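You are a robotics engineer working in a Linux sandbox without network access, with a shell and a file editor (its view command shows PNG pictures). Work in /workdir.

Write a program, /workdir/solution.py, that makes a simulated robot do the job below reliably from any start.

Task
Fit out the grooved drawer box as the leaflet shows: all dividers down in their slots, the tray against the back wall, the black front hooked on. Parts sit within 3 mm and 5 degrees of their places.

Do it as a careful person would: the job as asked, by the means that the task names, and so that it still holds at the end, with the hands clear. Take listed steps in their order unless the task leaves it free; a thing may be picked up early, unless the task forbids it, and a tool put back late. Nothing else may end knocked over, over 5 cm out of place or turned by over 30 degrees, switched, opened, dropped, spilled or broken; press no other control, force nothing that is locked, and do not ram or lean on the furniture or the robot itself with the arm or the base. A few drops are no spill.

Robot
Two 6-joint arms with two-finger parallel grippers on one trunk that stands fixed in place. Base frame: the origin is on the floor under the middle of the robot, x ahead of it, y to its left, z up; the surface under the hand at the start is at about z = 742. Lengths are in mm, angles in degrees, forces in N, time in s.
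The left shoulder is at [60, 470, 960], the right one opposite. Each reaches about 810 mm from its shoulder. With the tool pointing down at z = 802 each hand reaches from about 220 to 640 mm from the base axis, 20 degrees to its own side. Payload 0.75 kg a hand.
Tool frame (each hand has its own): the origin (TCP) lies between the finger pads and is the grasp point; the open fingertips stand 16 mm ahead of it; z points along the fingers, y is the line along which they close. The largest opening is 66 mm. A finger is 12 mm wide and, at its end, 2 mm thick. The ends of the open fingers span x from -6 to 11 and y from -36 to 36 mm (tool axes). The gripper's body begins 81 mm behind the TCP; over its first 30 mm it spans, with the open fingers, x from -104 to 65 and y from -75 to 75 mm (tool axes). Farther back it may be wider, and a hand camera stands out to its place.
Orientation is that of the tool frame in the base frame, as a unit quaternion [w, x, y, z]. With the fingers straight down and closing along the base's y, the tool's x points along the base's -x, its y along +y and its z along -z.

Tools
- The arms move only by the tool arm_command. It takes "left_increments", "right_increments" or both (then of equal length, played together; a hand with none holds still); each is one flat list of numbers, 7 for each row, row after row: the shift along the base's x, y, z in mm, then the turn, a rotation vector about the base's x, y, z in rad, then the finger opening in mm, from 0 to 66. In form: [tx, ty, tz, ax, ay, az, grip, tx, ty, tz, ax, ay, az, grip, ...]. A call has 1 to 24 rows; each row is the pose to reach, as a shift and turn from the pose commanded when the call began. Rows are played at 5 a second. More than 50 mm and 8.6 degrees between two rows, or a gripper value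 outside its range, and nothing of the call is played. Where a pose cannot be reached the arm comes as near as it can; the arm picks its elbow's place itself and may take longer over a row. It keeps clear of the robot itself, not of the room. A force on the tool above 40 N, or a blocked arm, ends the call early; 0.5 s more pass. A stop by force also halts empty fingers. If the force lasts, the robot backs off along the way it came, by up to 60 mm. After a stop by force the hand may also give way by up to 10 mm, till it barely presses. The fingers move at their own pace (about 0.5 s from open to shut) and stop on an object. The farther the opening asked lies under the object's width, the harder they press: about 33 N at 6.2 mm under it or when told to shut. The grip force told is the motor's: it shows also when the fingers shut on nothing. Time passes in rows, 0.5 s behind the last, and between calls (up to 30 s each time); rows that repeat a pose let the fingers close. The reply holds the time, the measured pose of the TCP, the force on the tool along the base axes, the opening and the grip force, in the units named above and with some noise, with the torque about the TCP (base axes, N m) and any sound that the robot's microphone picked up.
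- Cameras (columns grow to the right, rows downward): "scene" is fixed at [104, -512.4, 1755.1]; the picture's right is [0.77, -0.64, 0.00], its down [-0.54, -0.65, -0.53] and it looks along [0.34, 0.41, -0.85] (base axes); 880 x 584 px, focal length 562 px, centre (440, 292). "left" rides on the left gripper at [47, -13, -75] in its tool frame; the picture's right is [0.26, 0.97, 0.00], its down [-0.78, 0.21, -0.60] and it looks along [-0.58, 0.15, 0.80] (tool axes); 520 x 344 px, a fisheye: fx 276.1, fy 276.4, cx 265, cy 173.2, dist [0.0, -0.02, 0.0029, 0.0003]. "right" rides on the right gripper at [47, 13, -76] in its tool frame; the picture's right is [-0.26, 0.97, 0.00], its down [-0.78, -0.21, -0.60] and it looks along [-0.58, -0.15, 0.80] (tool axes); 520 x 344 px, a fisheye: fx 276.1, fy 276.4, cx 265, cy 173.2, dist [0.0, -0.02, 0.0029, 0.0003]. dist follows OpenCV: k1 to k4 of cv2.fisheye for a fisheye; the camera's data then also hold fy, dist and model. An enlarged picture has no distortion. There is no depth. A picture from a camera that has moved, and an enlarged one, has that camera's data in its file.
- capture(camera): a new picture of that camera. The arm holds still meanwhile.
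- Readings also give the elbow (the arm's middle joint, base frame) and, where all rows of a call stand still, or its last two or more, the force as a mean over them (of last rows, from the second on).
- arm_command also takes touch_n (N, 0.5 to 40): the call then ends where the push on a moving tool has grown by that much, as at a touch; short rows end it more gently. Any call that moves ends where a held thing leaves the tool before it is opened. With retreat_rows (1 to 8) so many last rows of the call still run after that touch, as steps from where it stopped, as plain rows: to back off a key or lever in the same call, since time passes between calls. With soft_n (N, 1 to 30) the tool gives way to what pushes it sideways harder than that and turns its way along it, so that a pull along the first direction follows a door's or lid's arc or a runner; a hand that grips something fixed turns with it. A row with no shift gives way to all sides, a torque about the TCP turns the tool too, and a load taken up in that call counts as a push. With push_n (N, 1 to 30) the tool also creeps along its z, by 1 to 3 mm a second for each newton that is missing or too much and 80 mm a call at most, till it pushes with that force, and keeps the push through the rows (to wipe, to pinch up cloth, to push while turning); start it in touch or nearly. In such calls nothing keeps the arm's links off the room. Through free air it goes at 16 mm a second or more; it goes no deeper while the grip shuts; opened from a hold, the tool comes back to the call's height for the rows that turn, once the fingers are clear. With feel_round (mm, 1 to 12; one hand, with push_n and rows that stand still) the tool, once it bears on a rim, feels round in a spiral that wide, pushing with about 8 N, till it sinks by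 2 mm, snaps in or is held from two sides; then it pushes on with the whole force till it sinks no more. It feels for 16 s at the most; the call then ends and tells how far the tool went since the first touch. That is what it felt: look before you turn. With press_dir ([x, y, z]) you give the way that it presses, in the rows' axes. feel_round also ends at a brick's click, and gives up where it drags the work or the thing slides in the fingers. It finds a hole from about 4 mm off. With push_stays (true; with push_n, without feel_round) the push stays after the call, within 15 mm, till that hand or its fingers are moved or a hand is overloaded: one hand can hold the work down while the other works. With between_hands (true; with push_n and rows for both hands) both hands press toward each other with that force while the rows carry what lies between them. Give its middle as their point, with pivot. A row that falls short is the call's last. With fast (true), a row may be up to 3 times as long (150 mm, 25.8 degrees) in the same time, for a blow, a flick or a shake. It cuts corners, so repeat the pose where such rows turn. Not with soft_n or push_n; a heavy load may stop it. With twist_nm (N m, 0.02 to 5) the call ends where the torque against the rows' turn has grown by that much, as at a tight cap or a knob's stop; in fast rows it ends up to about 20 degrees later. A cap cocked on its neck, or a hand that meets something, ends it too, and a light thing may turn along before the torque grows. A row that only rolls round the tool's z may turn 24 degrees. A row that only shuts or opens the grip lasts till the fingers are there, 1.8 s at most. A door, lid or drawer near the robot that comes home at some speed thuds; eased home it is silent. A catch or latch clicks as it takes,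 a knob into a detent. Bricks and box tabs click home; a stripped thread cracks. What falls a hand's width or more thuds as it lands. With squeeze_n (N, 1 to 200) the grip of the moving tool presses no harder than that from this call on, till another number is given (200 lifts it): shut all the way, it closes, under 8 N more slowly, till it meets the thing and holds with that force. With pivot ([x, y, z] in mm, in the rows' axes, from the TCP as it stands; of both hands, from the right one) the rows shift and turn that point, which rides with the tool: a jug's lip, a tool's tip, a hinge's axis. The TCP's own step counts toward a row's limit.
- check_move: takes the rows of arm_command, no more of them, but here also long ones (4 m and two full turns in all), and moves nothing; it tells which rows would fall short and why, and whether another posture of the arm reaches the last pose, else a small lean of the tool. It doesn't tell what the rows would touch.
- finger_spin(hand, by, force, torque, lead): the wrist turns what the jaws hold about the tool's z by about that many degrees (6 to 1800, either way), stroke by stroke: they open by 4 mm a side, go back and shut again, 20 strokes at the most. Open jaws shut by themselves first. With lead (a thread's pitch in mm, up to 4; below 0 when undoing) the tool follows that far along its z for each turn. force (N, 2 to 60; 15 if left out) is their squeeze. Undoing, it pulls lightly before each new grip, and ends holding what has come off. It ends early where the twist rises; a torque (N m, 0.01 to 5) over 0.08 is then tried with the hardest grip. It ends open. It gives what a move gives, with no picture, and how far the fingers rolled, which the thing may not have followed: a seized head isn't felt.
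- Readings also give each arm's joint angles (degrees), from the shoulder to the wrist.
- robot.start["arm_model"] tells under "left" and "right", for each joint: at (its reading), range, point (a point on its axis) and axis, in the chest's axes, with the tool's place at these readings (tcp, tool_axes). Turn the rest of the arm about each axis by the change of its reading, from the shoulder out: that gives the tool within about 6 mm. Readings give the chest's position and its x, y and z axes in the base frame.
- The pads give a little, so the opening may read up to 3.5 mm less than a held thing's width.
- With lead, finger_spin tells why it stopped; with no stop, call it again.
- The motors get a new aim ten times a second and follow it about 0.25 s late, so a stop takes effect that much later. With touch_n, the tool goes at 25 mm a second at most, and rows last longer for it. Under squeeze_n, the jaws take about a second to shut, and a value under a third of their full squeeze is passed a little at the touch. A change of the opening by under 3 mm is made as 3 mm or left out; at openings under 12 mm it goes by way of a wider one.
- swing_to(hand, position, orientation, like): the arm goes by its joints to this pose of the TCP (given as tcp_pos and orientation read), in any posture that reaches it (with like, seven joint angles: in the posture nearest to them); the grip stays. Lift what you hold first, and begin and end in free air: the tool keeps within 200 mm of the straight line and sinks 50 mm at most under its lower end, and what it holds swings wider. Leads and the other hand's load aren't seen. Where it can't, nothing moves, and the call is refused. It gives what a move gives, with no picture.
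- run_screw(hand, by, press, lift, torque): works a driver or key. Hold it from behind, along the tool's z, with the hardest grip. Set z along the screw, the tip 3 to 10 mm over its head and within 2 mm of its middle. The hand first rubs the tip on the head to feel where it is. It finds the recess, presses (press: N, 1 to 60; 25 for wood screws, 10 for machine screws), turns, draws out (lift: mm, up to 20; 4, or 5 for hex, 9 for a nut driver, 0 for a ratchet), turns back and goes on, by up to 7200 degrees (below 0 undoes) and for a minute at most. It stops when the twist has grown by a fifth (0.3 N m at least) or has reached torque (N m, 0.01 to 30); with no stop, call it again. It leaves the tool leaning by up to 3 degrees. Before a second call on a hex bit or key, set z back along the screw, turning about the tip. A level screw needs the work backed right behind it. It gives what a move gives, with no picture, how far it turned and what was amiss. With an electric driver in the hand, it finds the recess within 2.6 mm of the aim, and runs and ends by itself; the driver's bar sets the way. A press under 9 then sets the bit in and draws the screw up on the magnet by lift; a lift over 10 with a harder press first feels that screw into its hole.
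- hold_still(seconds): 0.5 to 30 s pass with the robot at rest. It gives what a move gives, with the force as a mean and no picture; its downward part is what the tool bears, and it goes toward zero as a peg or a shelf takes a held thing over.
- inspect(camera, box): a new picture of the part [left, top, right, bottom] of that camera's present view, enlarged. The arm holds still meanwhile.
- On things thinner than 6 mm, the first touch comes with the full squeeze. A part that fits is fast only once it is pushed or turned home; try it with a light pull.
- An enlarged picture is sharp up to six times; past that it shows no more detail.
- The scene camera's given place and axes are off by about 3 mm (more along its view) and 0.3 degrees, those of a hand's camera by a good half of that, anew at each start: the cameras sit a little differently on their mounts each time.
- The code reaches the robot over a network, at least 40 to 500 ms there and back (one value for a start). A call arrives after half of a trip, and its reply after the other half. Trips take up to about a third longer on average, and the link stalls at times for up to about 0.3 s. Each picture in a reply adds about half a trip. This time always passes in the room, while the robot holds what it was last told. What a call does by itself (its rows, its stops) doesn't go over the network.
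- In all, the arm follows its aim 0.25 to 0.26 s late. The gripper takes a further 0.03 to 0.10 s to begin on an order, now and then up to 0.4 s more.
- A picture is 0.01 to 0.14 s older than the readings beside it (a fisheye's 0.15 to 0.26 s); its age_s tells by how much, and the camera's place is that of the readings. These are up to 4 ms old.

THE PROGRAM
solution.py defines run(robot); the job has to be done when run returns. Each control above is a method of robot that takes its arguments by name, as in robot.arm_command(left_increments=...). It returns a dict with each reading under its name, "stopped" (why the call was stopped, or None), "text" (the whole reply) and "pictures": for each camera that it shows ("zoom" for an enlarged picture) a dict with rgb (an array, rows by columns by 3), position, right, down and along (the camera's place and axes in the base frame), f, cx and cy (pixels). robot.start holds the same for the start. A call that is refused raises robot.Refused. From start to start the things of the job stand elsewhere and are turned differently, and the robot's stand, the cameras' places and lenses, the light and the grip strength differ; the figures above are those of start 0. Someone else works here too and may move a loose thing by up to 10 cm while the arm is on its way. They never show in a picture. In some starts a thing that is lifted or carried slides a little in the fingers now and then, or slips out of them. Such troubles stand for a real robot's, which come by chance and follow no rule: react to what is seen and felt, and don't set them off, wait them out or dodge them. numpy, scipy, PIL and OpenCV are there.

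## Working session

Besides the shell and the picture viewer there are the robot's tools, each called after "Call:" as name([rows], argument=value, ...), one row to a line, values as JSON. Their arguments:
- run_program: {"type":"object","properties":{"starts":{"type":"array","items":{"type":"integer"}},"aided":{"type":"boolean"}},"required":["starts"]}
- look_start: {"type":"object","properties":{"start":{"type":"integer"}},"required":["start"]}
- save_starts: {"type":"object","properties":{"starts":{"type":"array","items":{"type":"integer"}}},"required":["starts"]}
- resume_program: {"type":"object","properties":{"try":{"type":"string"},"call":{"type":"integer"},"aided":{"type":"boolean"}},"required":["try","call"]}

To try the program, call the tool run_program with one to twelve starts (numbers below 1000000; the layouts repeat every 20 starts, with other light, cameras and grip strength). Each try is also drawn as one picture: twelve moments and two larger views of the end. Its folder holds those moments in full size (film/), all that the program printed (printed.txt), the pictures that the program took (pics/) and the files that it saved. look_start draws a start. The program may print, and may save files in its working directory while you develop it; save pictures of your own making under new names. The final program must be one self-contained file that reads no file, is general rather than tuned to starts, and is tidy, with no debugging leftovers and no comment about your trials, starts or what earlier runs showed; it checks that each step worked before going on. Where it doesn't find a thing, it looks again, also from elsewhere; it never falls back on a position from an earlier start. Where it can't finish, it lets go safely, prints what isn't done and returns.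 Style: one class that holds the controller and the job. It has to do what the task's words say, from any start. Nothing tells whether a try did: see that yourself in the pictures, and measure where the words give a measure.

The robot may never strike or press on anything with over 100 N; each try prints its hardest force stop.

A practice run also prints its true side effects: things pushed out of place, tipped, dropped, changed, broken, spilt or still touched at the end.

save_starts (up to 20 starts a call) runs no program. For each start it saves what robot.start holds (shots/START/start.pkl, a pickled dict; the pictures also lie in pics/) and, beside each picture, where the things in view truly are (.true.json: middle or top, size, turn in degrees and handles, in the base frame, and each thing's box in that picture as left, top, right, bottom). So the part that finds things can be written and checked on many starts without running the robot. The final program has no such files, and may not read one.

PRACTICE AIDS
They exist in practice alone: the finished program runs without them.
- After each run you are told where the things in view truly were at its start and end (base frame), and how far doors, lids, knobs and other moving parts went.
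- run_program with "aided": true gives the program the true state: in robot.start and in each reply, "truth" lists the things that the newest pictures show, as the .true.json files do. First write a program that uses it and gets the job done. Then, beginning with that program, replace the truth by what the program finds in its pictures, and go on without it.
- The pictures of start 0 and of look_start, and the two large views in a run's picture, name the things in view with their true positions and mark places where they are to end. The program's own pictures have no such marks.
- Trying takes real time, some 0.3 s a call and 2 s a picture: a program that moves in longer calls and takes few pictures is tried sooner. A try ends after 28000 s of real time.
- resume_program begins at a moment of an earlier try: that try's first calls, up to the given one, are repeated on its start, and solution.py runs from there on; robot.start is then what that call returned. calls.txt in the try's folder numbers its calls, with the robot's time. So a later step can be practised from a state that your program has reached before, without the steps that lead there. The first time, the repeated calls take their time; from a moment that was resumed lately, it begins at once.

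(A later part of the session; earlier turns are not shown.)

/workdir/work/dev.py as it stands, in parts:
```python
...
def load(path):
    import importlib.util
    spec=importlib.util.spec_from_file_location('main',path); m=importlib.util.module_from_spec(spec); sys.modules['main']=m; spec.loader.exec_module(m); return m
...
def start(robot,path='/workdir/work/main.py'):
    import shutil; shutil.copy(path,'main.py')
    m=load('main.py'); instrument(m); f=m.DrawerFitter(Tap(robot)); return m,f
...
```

```bash
cd /workdir/work; cat dev.py sol_dev.py ed.py t3.py; ls; ls /workdir /workdir/runs /workdir/shots
```

```text
"""Development harness: builds main.py from src/, logs calls, draws fits."""
import glob, os, pickle, sys, time, json, zlib
import numpy as np, cv2
np.set_printoptions(precision=2,suppress=True,linewidth=220)
def build(dst='/workdir/work/main.py'):
    open(dst,'w').write(''.join(open(f).read() for f in sorted(glob.glob('/workdir/work/src/*.py'))))
def load(path):
    import importlib.util
    spec=importlib.util.spec_from_file_location('main',path); m=importlib.util.module_from_spec(spec); sys.modules['main']=m; spec.loader.exec_module(m); return m
class Tap:
    """wraps the robot: keeps truth away from the program, records the replies"""
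    def __init__(s,robot,n=0):
        s._r=robot; s.Refused=robot.Refused; s.truth={}; s.n=n; s.f=open('calls.pkl','wb'); s.last={}
        s.start=s._take('start',{'base':n},robot.start)
    def _take(s,name,kw,r):
        r=dict(r); 
        for t in r.get('truth') or []: pass
        if r.get('truth'): s.truth=r['truth']
        if 'clock' in r: s.last=r
        small=dict(r); small['pictures']={k:{**p,'rgb':p['rgb'] if name=='start' else None} for k,p in (r.get('pictures') or {}).items()}
        pickle.dump((name,kw,small),s.f); s.f.flush()
        if r.get('stopped'): log('STOPPED',s.n,name,r['stopped'])
        return r
    def __getattr__(s,name):
        def call(**kw):
            s.n+=1
            try: r=getattr(s._r,name)(**kw)
            except s.Refused as e:
                pickle.dump((name,kw,str(e)),s.f); log('REFUSED',s.n,name,e); raise
            return s._take(name,kw,r)
        return call
LOG=None
def log(*a):
    global LOG
    if LOG is None: LOG=open('log.txt','w')
    print(*a,file=LOG,flush=True)
def overlay(m,view,edges,worth=None):
    im=np.ascontiguousarray(np.clip((view.rgb/255.)**.75*255,0,255).astype(np.uint8))
    for k,(a,b) in enumerate(zip(m.pixels(view,edges[:,:3]-.35*edges[:,3:6]),m.pixels(view,edges[:,:3]+.35*edges[:,3:6]))):
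        col=(0,255,255) if worth is None or worth[k]>.4 else (255,0,255)
        cv2.line(im,tuple(np.rint(a*16).astype(int)),tuple(np.rint(b*16).astype(int)),col,1,cv2.LINE_AA,4)
    return im
def instrument(m,save=True):
    F=m.DrawerFitter; os.makedirs('fits',exist_ok=True)
    def wrap(name,after=None,before=None):
        if not hasattr(F,name): return
        old=getattr(F,name)
        def new(self,*a,**k):
            if before: before(self,*a,**k)
            t=time.process_time(); r=old(self,*a,**k)
            if after: after(self,r,time.process_time()-t,*a,**k)
            return r
        setattr(F,name,new)
    def photo(self,r,t,camera,points):
        if r: r.n=self.robot.n; r.drawn=[]
    wrap('photograph',photo)
    def match(self,r,t,views,name,doubt=None):
        tag=' '.join(f'#{v.n}{v.camera[0]}' for v in (r.views if r else views))
        if r is None: log(f'    {tag} {name}: hidden'); return
        M=self.where(name); R=M[:3,:3]
        log(f'    {tag} {name}{"" if doubt is None else " wide"}: {r.score:.2f} n{r.count} d{(r.twist[:3]@R).round(1)}{np.degrees(r.twist[3:]@R).round(1)}')
        if save:
            mv=m.motion(r.twist,M[:3,3])
            for view,e in self.sights(r.views,name,mv):
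                e=m.carry_edges(mv,e); w=m.edge_offsets(view,e,1.0)[1]
                pickle.dump((view.n,name,m.pixels(view,e[:,:3]-.35*e[:,3:6]).astype(np.float32),m.pixels(view,e[:,:3]+.35*e[:,3:6]).astype(np.float32),w.astype(np.float16),r.score,view.pose,mv@M),open('fits/all.pkl','ab'))
    def snap(self,views,names):
        views=list(filter(None,views))
        if save:
            fr={k:{**vars(v),'shape':None} for k,v in self.frames.items()}
            pickle.dump(dict(frames=fr,cov=self.cov.astype(np.float64),arms=self.arms,done=list(self.done),fixtures=self.fixtures,mat=self.mat_edge,views=[(v.n,v.camera,v.f,v.centre) for v in views],names=names),open(f'fits/s{views[0].n if views else 0}.pkl','wb'))
    wrap('study',before=snap)
    wrap('match',match)
    def brief(a): return ' '.join(x if isinstance(x,str) else str(x[:3,3].round(0)) if getattr(x,'shape',0)==(4,4) else f'{len(x)} to {x[-1][:2,3].round(0)} {np.degrees(np.arctan2(x[-1][1,0],x[-1][0,0])):.0f}' if isinstance(x,list) and x and getattr(x[0],'shape',0)==(4,4) else str(x)[:40] for x in a)
    for name in ('travel','watch','find','pick','insert','drag','anchor','place','recover','review','hover','pass_level'):
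        wrap(name,before=lambda self,*a,_n=name,**k:log(f'[{self.robot.n} t{self.robot.last.get("clock",0):.0f}] {_n}',brief(a)),
             after=(lambda self,r,t,*a,_n=name,**k:log(f'   {_n} ->',r if isinstance(r,(bool,str,np.bool_,type(None))) else '',f'{t:.1f}s')) if name in ('pick','insert','drag') else None)
    wrap('weigh_side',lambda self,r,t,views,name:log(f'      side {name} {self.frames[name].side:.1f}'))
    def rt(self,r,t,hand,goal):
        if r[0]>5:
            T=np.array([self.frames[hand+' base'].local@m.forward(hand,q+self.frames[hand+' joints'].local) for q in r[1]]); g=self.clearance(hand,T,self.obstacles(hand))
            log(f'      route lack {r[0]:.0f} rows {len(r[1])} gaps {g[0]:.0f} {g.min():.0f}@{g.argmin()} {g[-1]:.0f}')
    wrap('route',rt)
    def settle(self,r,t,hand,goal,*a,**k):
        d=m.difference(self.where(hand),goal); log(f'    [{self.robot.n}] settle {r} {d[:3].round(1)} {np.degrees(d[3:]).round(2)} F{self.robot.last[hand+"_ft_force"]}')
    wrap('settle',settle)
    wrap('jaws',lambda self,r,t,hand,o:o<10 and log(f'    [{self.robot.n}] jaws {hand} {r} {self.robot.last[hand+"_grip_force"]}N'))
    def offs(self,r,t,name,hand,*a,**k):
        P=m.PARTS[name]; D=m.inverse(self.where(P.host)@P.seat)@self.where(name); r=self.ends(name)
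        g=(m.inverse(self.where(name))@self.where(hand)@m.FINGERTIP)
        log(f'    [{self.robot.n}] ends {name} {r[0].round(1)} {r[1].round(1)} roll {np.degrees(D[2,1]):.1f} grip {g[:3,3].round(1)} p{np.degrees(np.arcsin(g[0,2])):.1f} r{np.degrees(g[1,2]):.1f} y{np.degrees(g[1,0]):.1f} F{self.robot.last[hand+"_ft_force"]}')
    wrap('observe',offs)
    def fol(self,r,t,paths,learn=True,pause=True):
        if not pause:
            h=list(paths)[0]; e=self.ends(self.held(h)); log(f'      [{self.robot.n}] run-up {e[0].round(1)} {e[1].round(1)}')
    wrap('follow',fol)
    def pre(self,name,hand,touched=False):
        if touched: e=self.ends(name); log(f'      [{self.robot.n}] read {e[0].round(1)} {e[1].round(1)}')
    wrap('observe',before=pre)
def state(m,f):
    for n in f.things():
        M=f.where(n); log(f'  {n}: {M[:3,3].round(1)} yaw {np.degrees(np.arctan2(M[1,0],M[0,0])):.1f} tilt {np.degrees(np.arccos(min(1,M[2,2]))):.1f} in {f.frames[n].parent} side {f.frames[n].side:.0f}')
    for h in m.HANDS: log(' ',h,'offsets',np.degrees(f.frames[h+' joints'].local),'sag',np.degrees(f.arms[h].sag),'fric',np.degrees(f.arms[h].friction))
    log('  mat',f.mat_edge,'leaflet',(-f.fixtures[-2][:,3]@f.fixtures[-2][:,:3]-100*f.fixtures[-2][0,:3]).round(0),f.fixtures[-2][:,4])
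def start(robot,path='/workdir/work/main.py'):
    import shutil; shutil.copy(path,'main.py')
    m=load('main.py'); instrument(m); f=m.DrawerFitter(Tap(robot)); return m,f
def restore(m,run,n):
    """a fitter in the state of snapshot n of a run, with that look's views"""
    import tape; from PIL import Image; from types import SimpleNamespace as R
    run=tape.rundir(run); calls,F=tape.files(run); S=pickle.load(open(f'{run}/fits/s{n}.pkl','rb'))
    first=calls[0][2] if calls[0][2].get('pictures') else pickle.load(open(run+'/first.pkl','rb'))
    f=m.DrawerFitter(R(start=first)); f.first=first
    f.cov=S['cov']; f.done=S['done']; f.fixtures=S['fixtures']; f.mat_edge=S['mat']
    for h in m.HANDS: vars(f.arms[h]).update(vars(S['arms'][h]))
    shapes={'box':m.BOX,**m.HOLDERS,**{k:v.shape for k,v in m.PARTS.items()}}
    f.frames={k:R(**{**v,'shape':shapes.get(k)}) for k,v in S['frames'].items()}
    views=[]; base=calls[0][1].get('base',0)
    for k,cam,foc,c in S['views']:
        v=m.make_view(cam,{**calls[k-base][2]['pictures']['zoom'],'rgb':np.array(Image.open(F[k-base]).convert('RGB'))},f.where(cam)); v.n=k; views.append(v)
    return f,views,S['names']
def resume(robot,run,n,call,path='/workdir/work/main.py'):
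    import shutil; shutil.copy(path,'main.py')
    m=load('main.py'); instrument(m); f,views,names=restore(m,run,n); f.robot=Tap(robot,call); pickle.dump(f.first,open('first.pkl','wb'))
    f.study(views,names); return m,f
if __name__=='__main__': build()
import sys; sys.path.insert(0,'/workdir/work')
import dev, numpy as np
def run(robot):
    m,f=dev.start(robot)
    def recover(name):
        dev.log('LOST',name,f.where(name)[:3,3].round(0),f.robot.last['text'][:300])
        p=f.where(name)[:3,3].copy(); p[2]=770
        f.robot.capture(camera='scene')
        raise RuntimeError('lost '+name)
    f.recover=recover
    try: f.work()
    finally: dev.state(m,f)
def sub(path,old,new,count=1):
    path='/workdir/work/src/'+path
    s=open(path).read(); assert old in s,(path,old); open(path,'w').write(s.replace(old,new,count))
def fn(path,name,new):
    """replaces the method or function of that name"""
    import re
    path='/workdir/work/src/'+path; s=open(path).read()
    m=re.search(r'^( *)def '+name+r'\(.*?(?=^\1(?:def |# ---|@|class )|^(?:def |class |# ---)|\Z)',s,re.M|re.S); assert m,name
    old=m.group(0); tail=old[len(old.rstrip('\n')):]
    open(path,'w').write(s.replace(old,new.strip('\n')+tail if new else ''))
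# offline planning test from the true layouts
import pickle,json,sys,time
from main import *
np.set_printoptions(precision=2,suppress=True,linewidth=200)
LEAF=dict(enumerate([700,725,780,700,730,697,742,660,722,612,655,652,772,735,648,745,720,652,655,752]))
MATC=dict(enumerate([490,490,540,495,495,440,500,445,500,450,445,445,548,500,440,495,500,445,445,500]))
class R: pass
def setup(s):
    r=R(); r.start=pickle.load(open(f'../shots/{s}/start.pkl','rb')); f=DrawerFitter(r)
    t={}
    for c in ('scene','left','right'):
        for x in json.load(open(f'../shots/{s}/pics/000_{c}.true.json'))['things']:
            if x['centre'] not in [y['centre'] for y in t.get(x['name'],[])]: t.setdefault(x['name'],[]).append(x)
    P=lambda x,z,a=0:shift(*x['centre'][:2],z)@turn(2,(x['yaw']+a)*DEG)
    f.enter('box',P(t['grooved drawer box'][0],742)); f.enter('tray',P(t['top tray'][0],740,90)); f.enter('front holder',P(t['hook-on drawer front'][0],740,-90))
    l=min(t['long divider'],key=lambda x:x['centre'][1]); f.enter('divider rack',P(l,740)@shift(0,105))
    l=max(t['tray divider'],key=lambda x:x['centre'][1]); f.enter('small holder',P(l,740)@shift(0,-22))
    f.mat_edge=MATC[s]-140
    f.fixtures=np.concatenate([f.fixtures,blocks(cuboids([[0,200,-250,250,0,130],[45,200,-250,250,130,270]]),shift(LEAF[s]-3,-50,740))])
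    return f
def show(M): return f'({M[0,3]:.0f},{M[1,3]:.0f},{np.degrees(np.arctan2(M[1,0],M[0,0])):.0f})'
if __name__=='__main__':
  for s in map(int,sys.argv[1:]):
    f=setup(s); out=[show(f.where('box'))]; t0=time.time()
    try:
      for k,name in enumerate(PARTS):
        for i in range(6):
            path=f.box_route(list(PARTS)[k:])
            if not path: break
            n,p=f.drag_grips(path); f.add('box',None,path[n-1],STANDING); out.append(f'>{len(p)}h{show(path[n-1])}r{f.floor_room(np.array(path[:n]*20),ring((-172,172),(-122,122))).min():.0f}')
        o=f.choose(name); tip=(o.grip@FINGERTIP)[:3,3]
        out.append(f'{name[0]}{o.hand[0].upper()}{tip[0]:.0f}/{np.degrees(np.arcsin(o.grip[0,2])):.0f}:{o.cost:.1f}')
        f.add(name,PARTS[name].host,PARTS[name].seat,PLAY); f.done.append(name)
    except RuntimeError as e: out.append(str(e))
    print(s,' '.join(out),f'{time.time()-t0:.0f}s',flush=True)
X16.pkl
X3.pkl
__pycache__
a1.py
a2.py
a3.py
a4.py
a5.py
a6.py
a7.py
c1.py
c2.py
cal16.pkl
cal3.pkl
cam.py
crop.py
dev.py
ed.py
exp.py
ff.py
fits.py
g1.py
g2.py
g3.py
g4.py
g5.py
kin.py
m0.png
m1.png
m2.png
m3.png
m4.png
main.py
mont.py
moved.py
o1
o2
plot.py
pv.py
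reach.py
sagfit.py
sol_dev.py
src
t1.py
t2.py
t3.py
t4.py
t5.py
tape.py
tr.py
v.png
v16.png
v3.png
vis.py
/workdir:
pics
runs
shots
solution.py
start0
work

/workdir/runs:
002_start2
003_start2
004_start2
005_start3
006_start16
006_start3
007_start3
008_start16
008_start3
009_start3
010_start3
011_start23
011_start35
012_start20
012_start23
013_start20
013_start23
014_start23
015_start23
016_start20
016_start23
017_start20
017_start23
018_start42
018_start49
018_start51
018_start52

/workdir/shots:
0
1
10
11
12
13
14
15
16
17
18
19
2
3
4
5
6
7
8
9
```

```bash
cd /workdir/runs; grep "\] place\|\] drag\|STOP\|pick ->\|lack\|find\|insert" 018_start51/log.txt | cut -c1-150; echo; grep -n "ends\|pass_level\|hover\|watch" 018_start51/log.txt | head -70 | cut -c1-190
```

```text
[9 t32] find box
[11 t32] find divider rack
[13 t32] find front holder
[15 t32] find tray
[17 t32] find small holder
[20 t32] place long divider 1
[20 t32] drag 19 to [383. -23.] -175
   pick -> left 1.0s
[65 t146] insert long divider 1 left
   insert -> None 10.5s
[133 t248] place long divider 2
[133 t248] drag 3 to [371. -13.] 177
   pick -> left 1.2s
[177 t329] insert long divider 2 left
   insert -> None 18.1s
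[283 t477] place cross divider 1
   pick -> left 1.4s
[295 t502] insert cross divider 1 left
   insert -> None 6.4s
[344 t569] place cross divider 2
   pick -> left 1.3s
[356 t594] insert cross divider 2 left
   insert -> None 10.1s
[421 t691] place short divider 1
   pick -> left 1.2s
[436 t721] insert short divider 1 left
   insert -> None 10.3s
[479 t797] place short divider 2
   pick -> left 1.3s
[493 t828] insert short divider 2 left
   insert -> None 8.8s
[547 t913] place tray
   pick -> right 0.7s
[559 t938] insert tray right
   insert -> None 11.4s
[612 t1041] place tray divider 1
   pick -> right 1.2s
[628 t1074] insert tray divider 1 right
   insert -> None 6.5s
[669 t1148] place tray divider 2
   pick -> right 1.3s
[684 t1178] insert tray divider 2 right
   insert -> None 12.0s
[758 t1299] place front
[758 t1299] drag 14 to [418. -85.] 117
      route lack 51 rows 73 gaps 111 -27@69 -18
   pick -> right 0.8s
[813 t1416] insert front right
      route lack 16 rows 65 gaps 57 14@64 14
   insert -> None 5.1s

53:[71 t176] watch right long divider 1 False
62:    [80] ends long divider 1 [  0.9  -1.5 107.6] [  0.9  -0.  106.6] roll -0.2 grip [10.8  0.  24. ] p0.1 r0.0 y0.3 F[-0.6, 0.7, -0.9]
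63:[80 t192] hover long divider 1 left (0, 0.0)
68:    [85] ends long divider 1 [ 1.8 -1.7 85.4] [ 1.8 -2.4 86.9] roll -0.5 grip [10.9  0.1 24.2] p-0.0 r0.0 y0.2 F[-4.3, 7.6, -2.9]
69:[85 t196] hover long divider 1 left (0.0, 0.0)
70:[85 t196] pass_level long divider 1 left 77 (0.0, 0.0)
83:    [97] ends long divider 1 [-0.5  0.2 71.5] [-0.5  0.4 70.9] roll -0.0 grip [11.1  0.3 23.8] p-0.0 r0.0 y0.1 F[-1.1, 3.4, -2.0]
89:    [102] ends long divider 1 [-0.2 -0.7 66. ] [-0.2 -0.4 65.5] roll 0.1 grip [11.2  0.3 23.9] p0.1 r-0.0 y0.1 F[0.7, -1.3, -0.2]
95:    [107] ends long divider 1 [-0.4 -0.  51.8] [-0.4  0.1 51.2] roll 0.1 grip [11.3  0.3 24.1] p0.2 r-0.0 y0.2 F[1.5, -2.7, -0.6]
101:    [112] ends long divider 1 [ 0.5 -0.2 35.9] [ 0.5 -0.9 36.8] roll -0.1 grip [11.2  0.4 24.1] p0.1 r-0.0 y0.3 F[-2.0, 4.4, -2.4]
107:    [117] ends long divider 1 [-0.8 -0.6 20.3] [-0.8 -0.6 19.9] roll -0.2 grip [11.4  0.4 24.1] p0.2 r0.0 y0.2 F[0.6, -0.5, -2.0]
113:    [122] ends long divider 1 [ 0.7 -0.8  4.3] [ 0.7 -0.9  5.5] roll -0.4 grip [11.4  0.5 23.9] p0.1 r0.3 y0.1 F[1.8, -3.5, -1.0]
119:    [127] ends long divider 1 [0.1 0.1 0. ] [ 0.1 -0.1 -0.3] roll 0.0 grip [11.5  0.5 24.1] p0.2 r0.2 y0.1 F[3.1, -5.0, 2.5]
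124:    [133] ends long divider 1 [0.1 0.1 0.1] [ 0.1 -0.  -0.4] roll 0.1 grip [10.3  2.8 95.3] p0.1 r0.6 y-0.3 F[-4.0, 6.8, -1.9]
162:[183 t355] watch right long divider 2 False
171:    [192] ends long divider 2 [  1.6   0.2 103.3] [  1.6  -2.  103.3] roll -0.2 grip [11.2  0.4 23.9] p-19.7 r-0.3 y0.4 F[0.1, -1.9, 0.1]
172:[192 t370] hover long divider 2 left (0, 0.0)
177:    [197] ends long divider 2 [ 0.5 -1.3 77.1] [ 0.3 -0.7 87.9] roll -0.1 grip [11.5  0.4 25.5] p-21.4 r-0.4 y0.4 F[3.9, -11.3, -0.8]
183:    [203] ends long divider 2 [ 2.1  2.2 85. ] [ 2.1  1.3 85.1] roll 0.0 grip [11.4  0.3 25.5] p-21.4 r-0.5 y0.4 F[5.1, -14.0, -1.1]
184:[203 t380] hover long divider 2 left (0.0, 0.0)
185:[203 t380] pass_level long divider 2 left 77 (0.0, 0.0)
195:    [212] ends long divider 2 [-0.8 -0.  74.5] [-0.8  0.7 68.6] roll 0.1 grip [11.5  0.6 25.3] p-20.6 r-0.4 y0.2 F[-0.5, 1.7, -0.5]
196:[213 t394] watch right long divider 2 True
205:    [221] ends long divider 2 [ 0.5  0.8 76.2] [ 0.5 -0.2 76.5] roll 0.1 grip [11.4  0.5 25.3] p-20.7 r-0.5 y0.3 F[1.9, -6.4, -1.6]
206:[221 t407] hover long divider 2 left (np.float64(0.4), 0.0)
212:    [227] ends long divider 2 [ 0.6  0.8 85.9] [ 0.6 -0.1 86.5] roll -0.2 grip [11.3  0.6 25.4] p-20.6 r-0.4 y0.2 F[1.0, -0.6, -2.3]
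213:[227 t413] pass_level long divider 2 left 77 (np.float64(0.4), 0.0)
224:    [237] ends long divider 2 [ 0.1  1.  70. ] [ 0.1  0.2 70.6] roll -0.1 grip [11.4  0.6 25.6] p-20.7 r-0.4 y0.2 F[-2.4, 6.8, -2.5]
230:    [242] ends long divider 2 [-0.8  0.8 69.5] [-0.8  0.8 68.8] roll 0.2 grip [11.6  0.5 25.1] p-20.5 r-0.5 y0.2 F[-0.3, -1.1, -0.5]
231:[243 t434] watch right long divider 2 True
240:    [251] ends long divider 2 [ 0.3  0.5 75.5] [ 0.3 -0.1 75.2] roll 0.2 grip [11.6  0.6 25.2] p-20.6 r-0.6 y0.3 F[-0.6, -1.1, -1.3]
241:[251 t446] pass_level long divider 2 left 69.45689996973775 (0.5, 0.0)
248:    [257] ends long divider 2 [ 0.9  0.4 60. ] [ 0.9  0.2 61.5] roll -0.3 grip [11.5  0.6 25.1] p-20.7 r-0.6 y0.4 F[2.4, -5.6, -2.7]
254:    [262] ends long divider 2 [ 0.5 -0.1 45.9] [ 0.5  0.2 45.2] roll -0.2 grip [11.6  0.7 25.5] p-20.6 r-0.7 y0.5 F[-1.2, 5.1, -2.5]
260:    [267] ends long divider 2 [ 1.  -0.3 31. ] [ 1.   0.  30.6] roll -0.2 grip [11.6  0.8 24.7] p-20.5 r-0.7 y0.5 F[5.1, -14.5, -2.4]
266:    [272] ends long divider 2 [ 0.6 -0.1 14.6] [ 0.6 -0.1 14.8] roll -0.1 grip [11.5  0.8 25.2] p-20.6 r-0.7 y0.5 F[-1.2, 2.2, -1.8]
272:    [277] ends long divider 2 [0.6 0.1 0.1] [ 0.6  0.1 -0.1] roll 0.2 grip [11.6  0.9 25. ] p-20.6 r-0.8 y0.4 F[-1.8, 6.7, -1.2]
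277:    [283] ends long divider 2 [ 0.5  0.1 -0.2] [ 0.5  0.2 -0.3] roll 0.2 grip [10.8  1.1 97.6] p-20.9 r-0.4 y0.2 F[0.7, -2.2, -0.6]
293:[298 t515] watch right cross divider 1 False
302:    [306] ends cross divider 1 [  0.5   0.1 105.8] [  0.5   0.8 103.8] roll 0.6 grip [ 0.3  0.1 24.9] p0.4 r-0.3 y0.2 F[1.8, -5.7, -1.0]
303:[306 t527] hover cross divider 1 left (0, 0.0)
308:    [311] ends cross divider 1 [-0.6  1.7 85.9] [-0.6  1.5 85.4] roll 0.2 grip [ 0.4  0.1 24.9] p0.4 r-0.3 y0.1 F[2.1, -5.6, -1.2]
309:[311 t530] hover cross divider 1 left (0.0, 0.0)
310:[311 t530] pass_level cross divider 1 left 77 (0.0, 0.0)
320:    [320] ends cross divider 1 [-0.6 -0.4 69.4] [-0.6 -0.3 69.3] roll -0.0 grip [ 0.5  0.1 25.4] p0.4 r-0.3 y0.1 F[-2.3, 5.4, -3.0]
326:    [325] ends cross divider 1 [-0.6 -0.  53.8] [-0.6 -0.1 52.7] roll -0.1 grip [ 0.7  0.1 24.8] p0.6 r-0.1 y0.1 F[0.5, -3.2, -1.4]
332:    [330] ends cross divider 1 [-0.6 -0.  37.8] [-0.6 -0.2 38.5] roll 0.1 grip [ 0.7  0.  25.3] p0.2 r-0.3 y0.1 F[-1.8, 6.4, -3.9]
337:    [333] ends cross divider 1 [-0.3 -0.5 24.7] [-0.3 -0.3 22.4] roll -0.1 grip [ 0.7  0.  25.4] p0.6 r-0.3 y0.1 F[-2.5, 6.5, -2.4]
342:    [336] ends cross divider 1 [0.7 0.  9.2] [ 0.7  0.2 10.3] roll -0.0 grip [ 0.7  0.1 25. ] p0.3 r-0.2 y0.1 F[2.1, -5.8, -1.1]
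347:    [339] ends cross divider 1 [-0.1  0.5  1.1] [-0.1  0.  -0.7] roll 0.1 grip [ 0.7  0.1 25.3] p0.9 r-0.2 y0.1 F[-0.5, 0.1, -0.9]
351:    [344] ends cross divider 1 [-0.1  0.8  1.3] [-0.1  0.2  0.1] roll -0.4 grip [-0.4  1.1 97.7] p1.0 r0.7 y0.3 F[-3.8, 8.9, -1.2]
367:[359 t608] watch right cross divider 2 False
376:    [367] ends cross divider 2 [ -0.9  -0.9 108.3] [ -0.9  -1.6 104.2] roll 0.3 grip [-14.6   0.7  23.7] p0.8 r-0.4 y-0.2 F[2.9, -3.8, -0.5]
377:[367 t621] hover cross divider 2 left (0, 0.0)
382:    [372] ends cross divider 2 [-1.8  0.3 84.6] [-1.8  1.3 84. ] roll 0.1 grip [-14.5   0.6  23.7] p0.8 r-0.4 y-0.1 F[-1.9, 2.4, -2.8]
383:[372 t625] hover cross divider 2 left (0.0, 0.0)
384:[372 t625] pass_level cross divider 2 left 77 (0.0, 0.0)
391:    [378] ends cross divider 2 [-1.   0.8 69.7] [-1.  -0.2 68.9] roll 0.1 grip [-14.4   0.6  23.6] p0.8 r-0.3 y-0.3 F[-3.6, 6.0, -2.6]
397:    [383] ends cross divider 2 [-0.8  0.7 54.1] [-0.8 -0.3 54.2] roll -0.1 grip [-14.2   0.6  24.3] p0.7 r-0.3 y-0.3 F[-5.0, 9.1, -1.4]
403:    [388] ends cross divider 2 [ 0.3  0.6 38.4] [ 0.3 -0.3 35.8] roll 0.1 grip [-14.5   0.7  23.9] p1.1 r-0.2 y-0.4 F[4.2, -7.3, -2.1]
409:    [393] ends cross divider 2 [-0.3  0.4 19.9] [-0.3 -0.5 18.9] roll -0.2 grip [-14.5   0.7  23.9] p1.0 r-0.1 y-0.4 F[4.0, -4.7, -4.4]
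414:    [396] ends cross divider 2 [-0.4  0.1  4.9] [-0.4 -0.3  3.2] roll -0.1 grip [-14.5   0.7  23.7] p1.5 r0.0 y-0.4 F[2.4, -4.0, -2.2]
419:    [399] ends cross divider 2 [-0.3  0.8  2.8] [-0.3 -0.3 -0.8] roll -0.1 grip [-14.5   0.7  23.8] p2.5 r0.0 y-0.3 F[-1.8, 2.3, 0.9]
420:[400 t654] pass_level cross divider 2 left 2.8404308667538887 (np.float64(0.4), 0.0)
427:    [405] ends cross divider 2 [1.7 1.1 2.4] [1.6 0.3 0.1] roll -0.1 grip [-14.4   0.7  23.5] p3.3 r0.2 y-0.3 F[-6.9, 13.2, 2.9]
432:    [411] ends cross divider 2 [1.8 1.2 1.4] [1.8 0.7 1.2] roll -0.2 grip [-13.1   1.3  92.7] p3.1 r0.4 y-0.5 F[4.6, -10.2, -0.6]
433:[411 t668] watch right cross divider 2 True
440:    [421] ends cross divider 2 [1.4 0.8 0.5] [1.4 0.4 0.4] roll 0.1 grip [-13.    1.6  94.1] p3.2 r0.1 y-0.5 F[1.1, -3.0, 0.1]
458:[440 t736] watch right short divider 1 False
468:    [445] ends short divider 1 [  0.6   0.2 106.1] [  0.6   0.2 107.6] roll 0.4 grip [21.7 -0.3 22.2] p-0.4 r-0.1 y-0.2 F[-5.1, 7.4, -2.0]
```

```bash
cd /workdir; ls runs/018_start51 | head -30; cat runs/018_start51/printed.txt | head -30; cat runs/018_start42/printed.txt | head; cat shots/2/pics/000_scene.true.json | head -c 2500
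```

```text
__pycache__
calls.pkl
calls.txt
film
film.png
fits
log.txt
main.py
pics
printed.txt
solution.py
All parts are fitted.
the cross divider 2 slipped out of the fingers
Stopped: lost cross divider 2.
Not fitted: cross divider 2, short divider 1, short divider 2, tray, tray divider 1, tray divider 2, front
{"time_s": 0.0, "things": [{"name": "grooved drawer box", "centre": [559.0, -80.0, 784.0], "size": [344.0, 244.0, 85.0], "yaw": -76.0, "tilt": 0, "foot_top_z": [742.0, 827.0], "box": [277, 214, 521, 378]}, {"name": "long divider", "centre": [527.0, 211.0, 769.0], "size": [328.0, 6.0, 42.0], "yaw": -15.0, "tilt": 0, "foot_top_z": [748.0, 790.0], "box": [234, 213, 401, 250]}, {"name": "cross divider", "centre": [549.0, 292.0, 769.0], "size": [228.0, 6.0, 42.0], "yaw": -15.0, "tilt": 0, "foot_top_z": [748.0, 790.0], "box": [261, 196, 371, 226]}, {"name": "short divider", "centre": [571.0, 373.0, 769.0], "size": [147.0, 6.0, 42.0], "yaw": -15.0, "tilt": 0, "foot_top_z": [748.0, 790.0], "box": [279, 181, 348, 196]}, {"name": "long divider", "centre": [538.0, 252.0, 769.0], "size": [328.0, 6.0, 42.0], "yaw": -15.0, "tilt": 0, "foot_top_z": [748.0, 790.0], "box": [235, 203, 398, 236]}, {"name": "cross divider", "centre": [560.0, 333.0, 769.0], "size": [228.0, 6.0, 42.0], "yaw": -15.0, "tilt": 0, "foot_top_z": [748.0, 790.0], "box": [265, 188, 369, 207]}, {"name": "short divider", "centre": [582.0, 414.0, 769.0], "size": [147.0, 6.0, 42.0], "yaw": -15.0, "tilt": 0, "foot_top_z": [748.0, 790.0], "box": [278, 173, 346, 187]}, {"name": "top tray", "centre": [640.0, -491.0, 755.0], "size": [110.0, 217.0, 30.0], "yaw": -112.0, "tilt": 0, "foot_top_z": [740.0, 770.0], "box": [493, 412, 677, 505]}, {"name": "tray divider", "centre": [429.0, -440.0, 761.0], "size": [101.0, 6.0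, 26.0], "yaw": 22.0, "tilt": 0, "foot_top_z": [748.0, 774.0], "box": [393, 455, 450, 519]}, {"name": "tray divider", "centre": [445.0, -481.0, 761.0], "size": [101.0, 6.0, 26.0], "yaw": 22.0, "tilt": 0, "foot_top_z": [748.0, 774.0], "box": [420, 472, 476, 539]}, {"name": "hook-on drawer front", "centre": [479.0, -335.0, 805.0], "size": [53.0, 270.0, 115.0], "yaw": -84.0, "tilt": 0, "foot_top_z": [748.0, 863.0], "box": [324, 327, 505, 471]}, {"name": "front holder", "centre": [479.0, -336.0, 754.0], "size": [60.0, 260.0, 28.0], "yaw": -84.0, "tilt": 0, "foot_top_z": [740.0, 768.0], "box": [329, 386, 506, 484]}, {"name": "divider holder", "centre": [554.0, 312.0, 751.0], "size": [250.0, 136.0, 22.0], "yaw": -105.0, "tilt": 0, "foot_top_z": [740.0, 762.0], "box": [288, 210, 336, 252]}, {"name": "small holder", "centre": [437.0, -460.0, 747.0], "size": [84.0, 68.0, 15.0], "yaw": -68.0, "tilt": 0, "foot_top_z": [740.0, 755.0], "box": [393, 467, 478, 542]}]}
```

View /workdir/runs/018_start51/film.png

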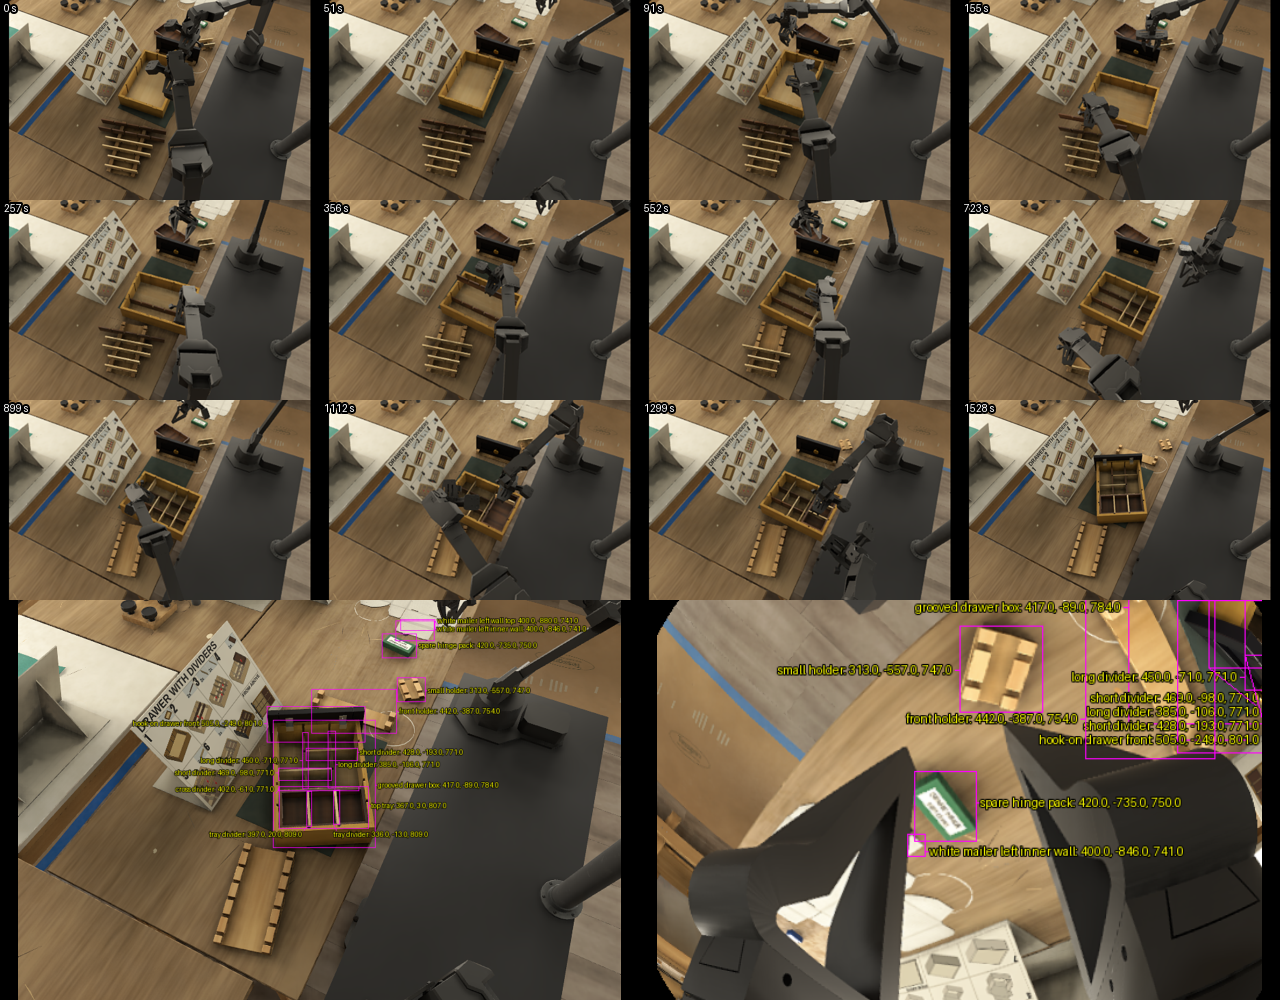

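```bash
cd /workdir/runs; awk '/insert front/,0' 018_start51/log.txt | cut -c1-170 | grep -v "^    #" | head -60
```

```text
[813 t1416] insert front right
[814 t1419] travel right [ 513. -257.  902.]
      route lack 16 rows 65 gaps 57 14@64 14
[817 t1435] watch left front False
[817 t1435] travel left [515.   1. 989.]
      side front 39.6
    [825] ends front [  0.5 -12.5  39.9] [  0.5 -13.1  38.2] roll -0.8 grip [-1.5  0.1 96.7] p-9.9 r0.6 y-0.1 F[3.3, 1.9, -3.4]
[825 t1449] hover front right (0, 0.0)
    [830] ends front [-0.7  0.1 25. ] [-0.7  0.1 24.3] roll -0.3 grip [-1.5  0.1 96.7] p-9.9 r0.6 y-0.1 F[8.4, 4.2, -2.5]
[830 t1452] hover front right (0.0, 0.0)
[830 t1452] pass_level front right 19 (0.0, 0.0)
      [831] run-up [-0.8 -1.7 18.4] [-0.8 -1.7 16.8]
      [832] run-up [ 0.  -0.3 21.5] [ 0.  -0.3 21.3]
      [833] read [-1.5 -0.1 11. ] [-1.5  0.1 10.1]
    [837] ends front [-0.6  0.6 11.6] [-0.6  0.2 11. ] roll 0.1 grip [-1.4 -0.2 96.5] p-9.7 r0.5 y-0.2 F[4.2, 2.0, -3.4]
      [838] read [-0.2 -0.   0.4] [-0.2 -0.3  0.1]
    [842] ends front [-0.1 -0.5 -0. ] [-0.1 -0.7 -0.1] roll -0.1 grip [-1.4 -0.  96.8] p-9.8 r0.6 y-0.2 F[9.2, 4.4, 2.5]
      [844] read [-0.1 -0.5 -0. ] [-0.1 -0.7 -0.1]
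    [848] ends front [-0.1 -0.6  0.1] [-0.1 -0.7 -0. ] roll 0.1 grip [ -0.5   0.4 168.9] p-9.2 r0.2 y0.2 F[10.5, 6.0, 0.5]
   insert -> None 5.1s
[848 t1472] review 
[848 t1472] watch left tray False
[848 t1472] travel left [242. -59. 989.]
    [856] ends tray [-0.6 -0.3  0.1] [-0.6 -0.2 -0. ] roll -0.1 grip [  -0.5 -287.2  121.3] p-9.1 r0.4 y0.3 F[4.2, 2.1, -0.6]
[856 t1487] watch left front False
[856 t1487] travel left [ 297. -118.  966.]
    [863] ends front [-0.1 -0.6  0.1] [-0.1 -0.6  0. ] roll 0.2 grip [ -0.8   0.3 170.1] p-9.1 r0.1 y0.2 F[3.1, 1.4, 0.2]
[863 t1496] travel left [ 188.  652. 1020.]
[867 t1515] travel right [ 262. -564. 1020.]
  box: [416.8 -88.8 742.4] yaw 118.9 tilt 0.1 in None side 32
  divider rack: [420.3 256.2 740.1] yaw 14.0 tilt 0.1 in None side 0
  long divider 1: [448.8 -71.  750.1] yaw 118.8 tilt 0.2 in box side -0
  long divider 2: [ 384.3 -106.1  750.3] yaw 118.9 tilt 0.3 in box side -0
  cross divider 1: [370.7  -5.2 751.3] yaw -151.2 tilt 0.5 in box side 0
  cross divider 2: [400.4 -61.9 750.8] yaw -151.2 tilt 0.1 in box side 0
  short divider 1: [468.1 -97.6 750. ] yaw 28.9 tilt 0.2 in box side 23
  short divider 2: [ 427.3 -193.4  750.6] yaw -151.3 tilt 0.5 in box side 3
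  front holder: [ 442.7 -388.   739.8] yaw -177.8 tilt 0.1 in None side 0
  front: [ 504.6 -248.2  744.1] yaw 28.9 tilt 0.3 in box side 40
  tray: [365.7   2.6 792.5] yaw 28.9 tilt 0.2 in box side -0
  small holder: [ 313.6 -558.4  739.9] yaw 36.6 tilt 0.1 in None side 0
  tray divider 1: [335.4 -13.5 796.7] yaw 119.1 tilt 0.4 in tray side 0
  tray divider 2: [396.1  20.  796.5] yaw 119.0 tilt 0.6 in tray side 0
  left offsets [ 2.1   0.28 -0.17 -6.18  0.05 -0.52] sag [ 0.23  0.31  1.01  0.07 -0.5   0.47] fric [0.24 0.59 0.35 0.33 0.26 0.5 ]
  right offsets [ 0.84 -0.06  0.15 -2.32  0.14  1.58] sag [ 0.06  1.47  0.53  0.04 -0.15 -0.01] fric [0.09 0.81 0.4  0.34 0.3  0.15]
  mat 316.0 leaflet [ 661. -111.  805.] [100.   219.89  65.  ]
```

```bash
cd /workdir/runs; head -30 018_start49/log.txt | cut -c1-150; ls 018_start49/pics | head; cd ../work; python3 - <<'E'
import pickle,numpy as np
for s in range(20):
    p=pickle.load(open(f'../shots/{s}/start.pkl','rb'))['pictures']['scene']
    print(s,np.round(p['position']),np.round(p['along'],2),round(p['f']),p['rgb'].shape)
E
cat t1.py
```

```text
[0 t0] travel left [ 165.   78. 1020.]
[0 t0] anchor left
[2 t7] travel right [ 262. -564. 1020.]
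[2 t7] anchor right
[6 t20] find box
    #8s box: 0.86 n365 d[-9.9 -4.5  8. ][ 0.2 -0.2  0.1]
      side box 28.5
[8 t20] find divider rack
    #10s divider rack: 0.77 n613 d[-0.8  1.2  0.3][-0.1 -0.1 -0.4]
    #10s divider rack: 0.49 n586 d[ 0.5 -0.9 -0. ][ 0.1  0.1 -0.4]
[10 t20] find front holder
    #12s front holder: 0.20 n149 d[-4.2  6.3 -0. ][-0. -0.  0.]
    #12s front holder: 0.35 n113 d[-3.4 -3.4  0.1][-0.   0.   0.1]
    #13s front holder: 0.25 n151 d[-24.3   3.3   0.1][-0.  -0.   0.1]
    #13s front holder: 0.44 n115 d[24.3 -3.2  0.1][0.  0.  0.1]
[13 t20] find tray
[14 t20] travel right [ 437. -423. 1202.]
    #19r tray: 0.63 n248 d[-0.8  0.9  3.8][0.8 0.7 1. ]
[19 t50] find small holder
    #21s small holder: 0.22 n83 d[-8.   5.4  0.2][ 0.   0.  -0.8]
    #21s small holder: 0.28 n83 d[ 2.7 -2.1  0. ][ 0.   0.  -5.7]
    #22s small holder: 0.18 n85 d[ 8.3  1.9 -0.3][-0.  -0.  -2.7]
    #22s small holder: 0.23 n85 d[-8.8  1.1 -0.1][ 0.  -0.  -6.7]
[22 t50] travel right [ 437. -423. 1202.]
    #25r small holder: 0.37 n80 d[-0.4 -0.2 -0.9][-0.1  0.2 -0.2]
    #25r small holder: 0.38 n82 d[ 0.3  0.2 -0.9][ 0.1 -0.2 -0.2]
    #26r small holder: 0.30 n81 d[-0.9 -2.2  0.2][ 0.   0.1 -6.2]
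    #26r small holder: 0.27 n81 d[1.3 2.7 1.6][-0.3 -0.  -5.9]
[26 t58] travel left [ 437.  408. 1198.]
    #31l small holder: 0.51 n87 d[1.8 2.2 4.7][-1.7  0.  -5.9]
000_left.json
000_left.png
000_right.json
000_right.png
000_scene.json
000_scene.png
010_zoom.json
010_zoom.png
011_zoom.json
011_zoom.png
0 [ 104. -512. 1755.] [ 0.34  0.41 -0.85] 562 (584, 880, 3)
1 [ -384. -1196.  1931.] [ 0.48  0.64 -0.61] 802 (584, 880, 3)
2 [ 187. -938. 1461.] [ 0.38  0.72 -0.58] 679 (584, 880, 3)
3 [ 165. -709. 1576.] [ 0.28  0.6  -0.75] 600 (584, 880, 3)
4 [-107. -587. 1606.] [ 0.51  0.47 -0.72] 698 (584, 880, 3)
5 [-473.  965. 2097.] [ 0.47 -0.55 -0.69] 802 (584, 880, 3)
6 [ -13. -764. 2011.] [ 0.35  0.48 -0.8 ] 778 (584, 880, 3)
7 [-175. -938. 1853.] [ 0.41  0.54 -0.73] 802 (584, 880, 3)
8 [  74. -791. 1549.] [ 0.41  0.63 -0.65] 730 (584, 880, 3)
9 [ -451. -1175.  2064.] [ 0.5   0.58 -0.64] 802 (584, 880, 3)
10 [ -31. -720. 2020.] [ 0.29  0.46 -0.84] 802 (584, 880, 3)
11 [  94. -898. 1604.] [ 0.3   0.61 -0.73] 665 (584, 880, 3)
12 [  25. -732. 1978.] [ 0.33  0.5  -0.8 ] 793 (584, 880, 3)
13 [ 274. -593. 1760.] [ 0.25  0.52 -0.82] 552 (584, 880, 3)
14 [-178.  561. 2059.] [ 0.4  -0.38 -0.83] 802 (584, 880, 3)
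15 [ -77.  715. 1724.] [ 0.42 -0.52 -0.74] 642 (584, 880, 3)
16 [ -58. -749. 2002.] [ 0.38  0.47 -0.8 ] 771 (584, 880, 3)
17 [-355. -914. 1712.] [ 0.55  0.55 -0.62] 802 (584, 880, 3)
18 [-209.  996. 1602.] [ 0.46 -0.7  -0.55] 802 (584, 880, 3)
19 [ -282. -1200.  2064.] [ 0.41  0.63 -0.66] 802 (584, 880, 3)
import json,pickle,time,sys
exec(''.join(open(f'src/{n}.py').read() for n in ('1_geometry','2_things','3_pictures')))
np.set_printoptions(precision=2,suppress=True,linewidth=200)
for s in map(int,sys.argv[1:]):
    pic=pickle.load(open(f'../shots/{s}/start.pkl','rb'))['pictures']['scene']; v=make_view('scene',pic,camera_pose(pic))
    t={x['name']:x for x in json.load(open(f'../shots/{s}/pics/000_scene.true.json'))['things']}
    out=[]; t0=time.time()
    for name,tn,pieces in (('box','grooved drawer box',[(BOX,np.eye(4))]),('tray','top tray',[(TRAY,np.eye(4))]),*[(h,tn,[(p.shape,p.stored) for p in PARTS.values() if p.holder==h]) for h,tn in zip(HOLDERS,('divider holder','front holder','small holder'))]):
        f=sightings(v,pieces,741,(260,-680),(740,680))
        e=[int(np.hypot(*(M[:2,3]-t[tn]['centre'][:2]))) for sc,M in f] if tn in t else '?'
        out.append(f"{name[:5]} {f[0][0]:.2f}/{f[1][0]:.2f} {e[0] if e[0]=='?' or e[0]<20 else e}")
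    print(s,' | '.join(out),'%.1fs'%(time.time()-t0))
```

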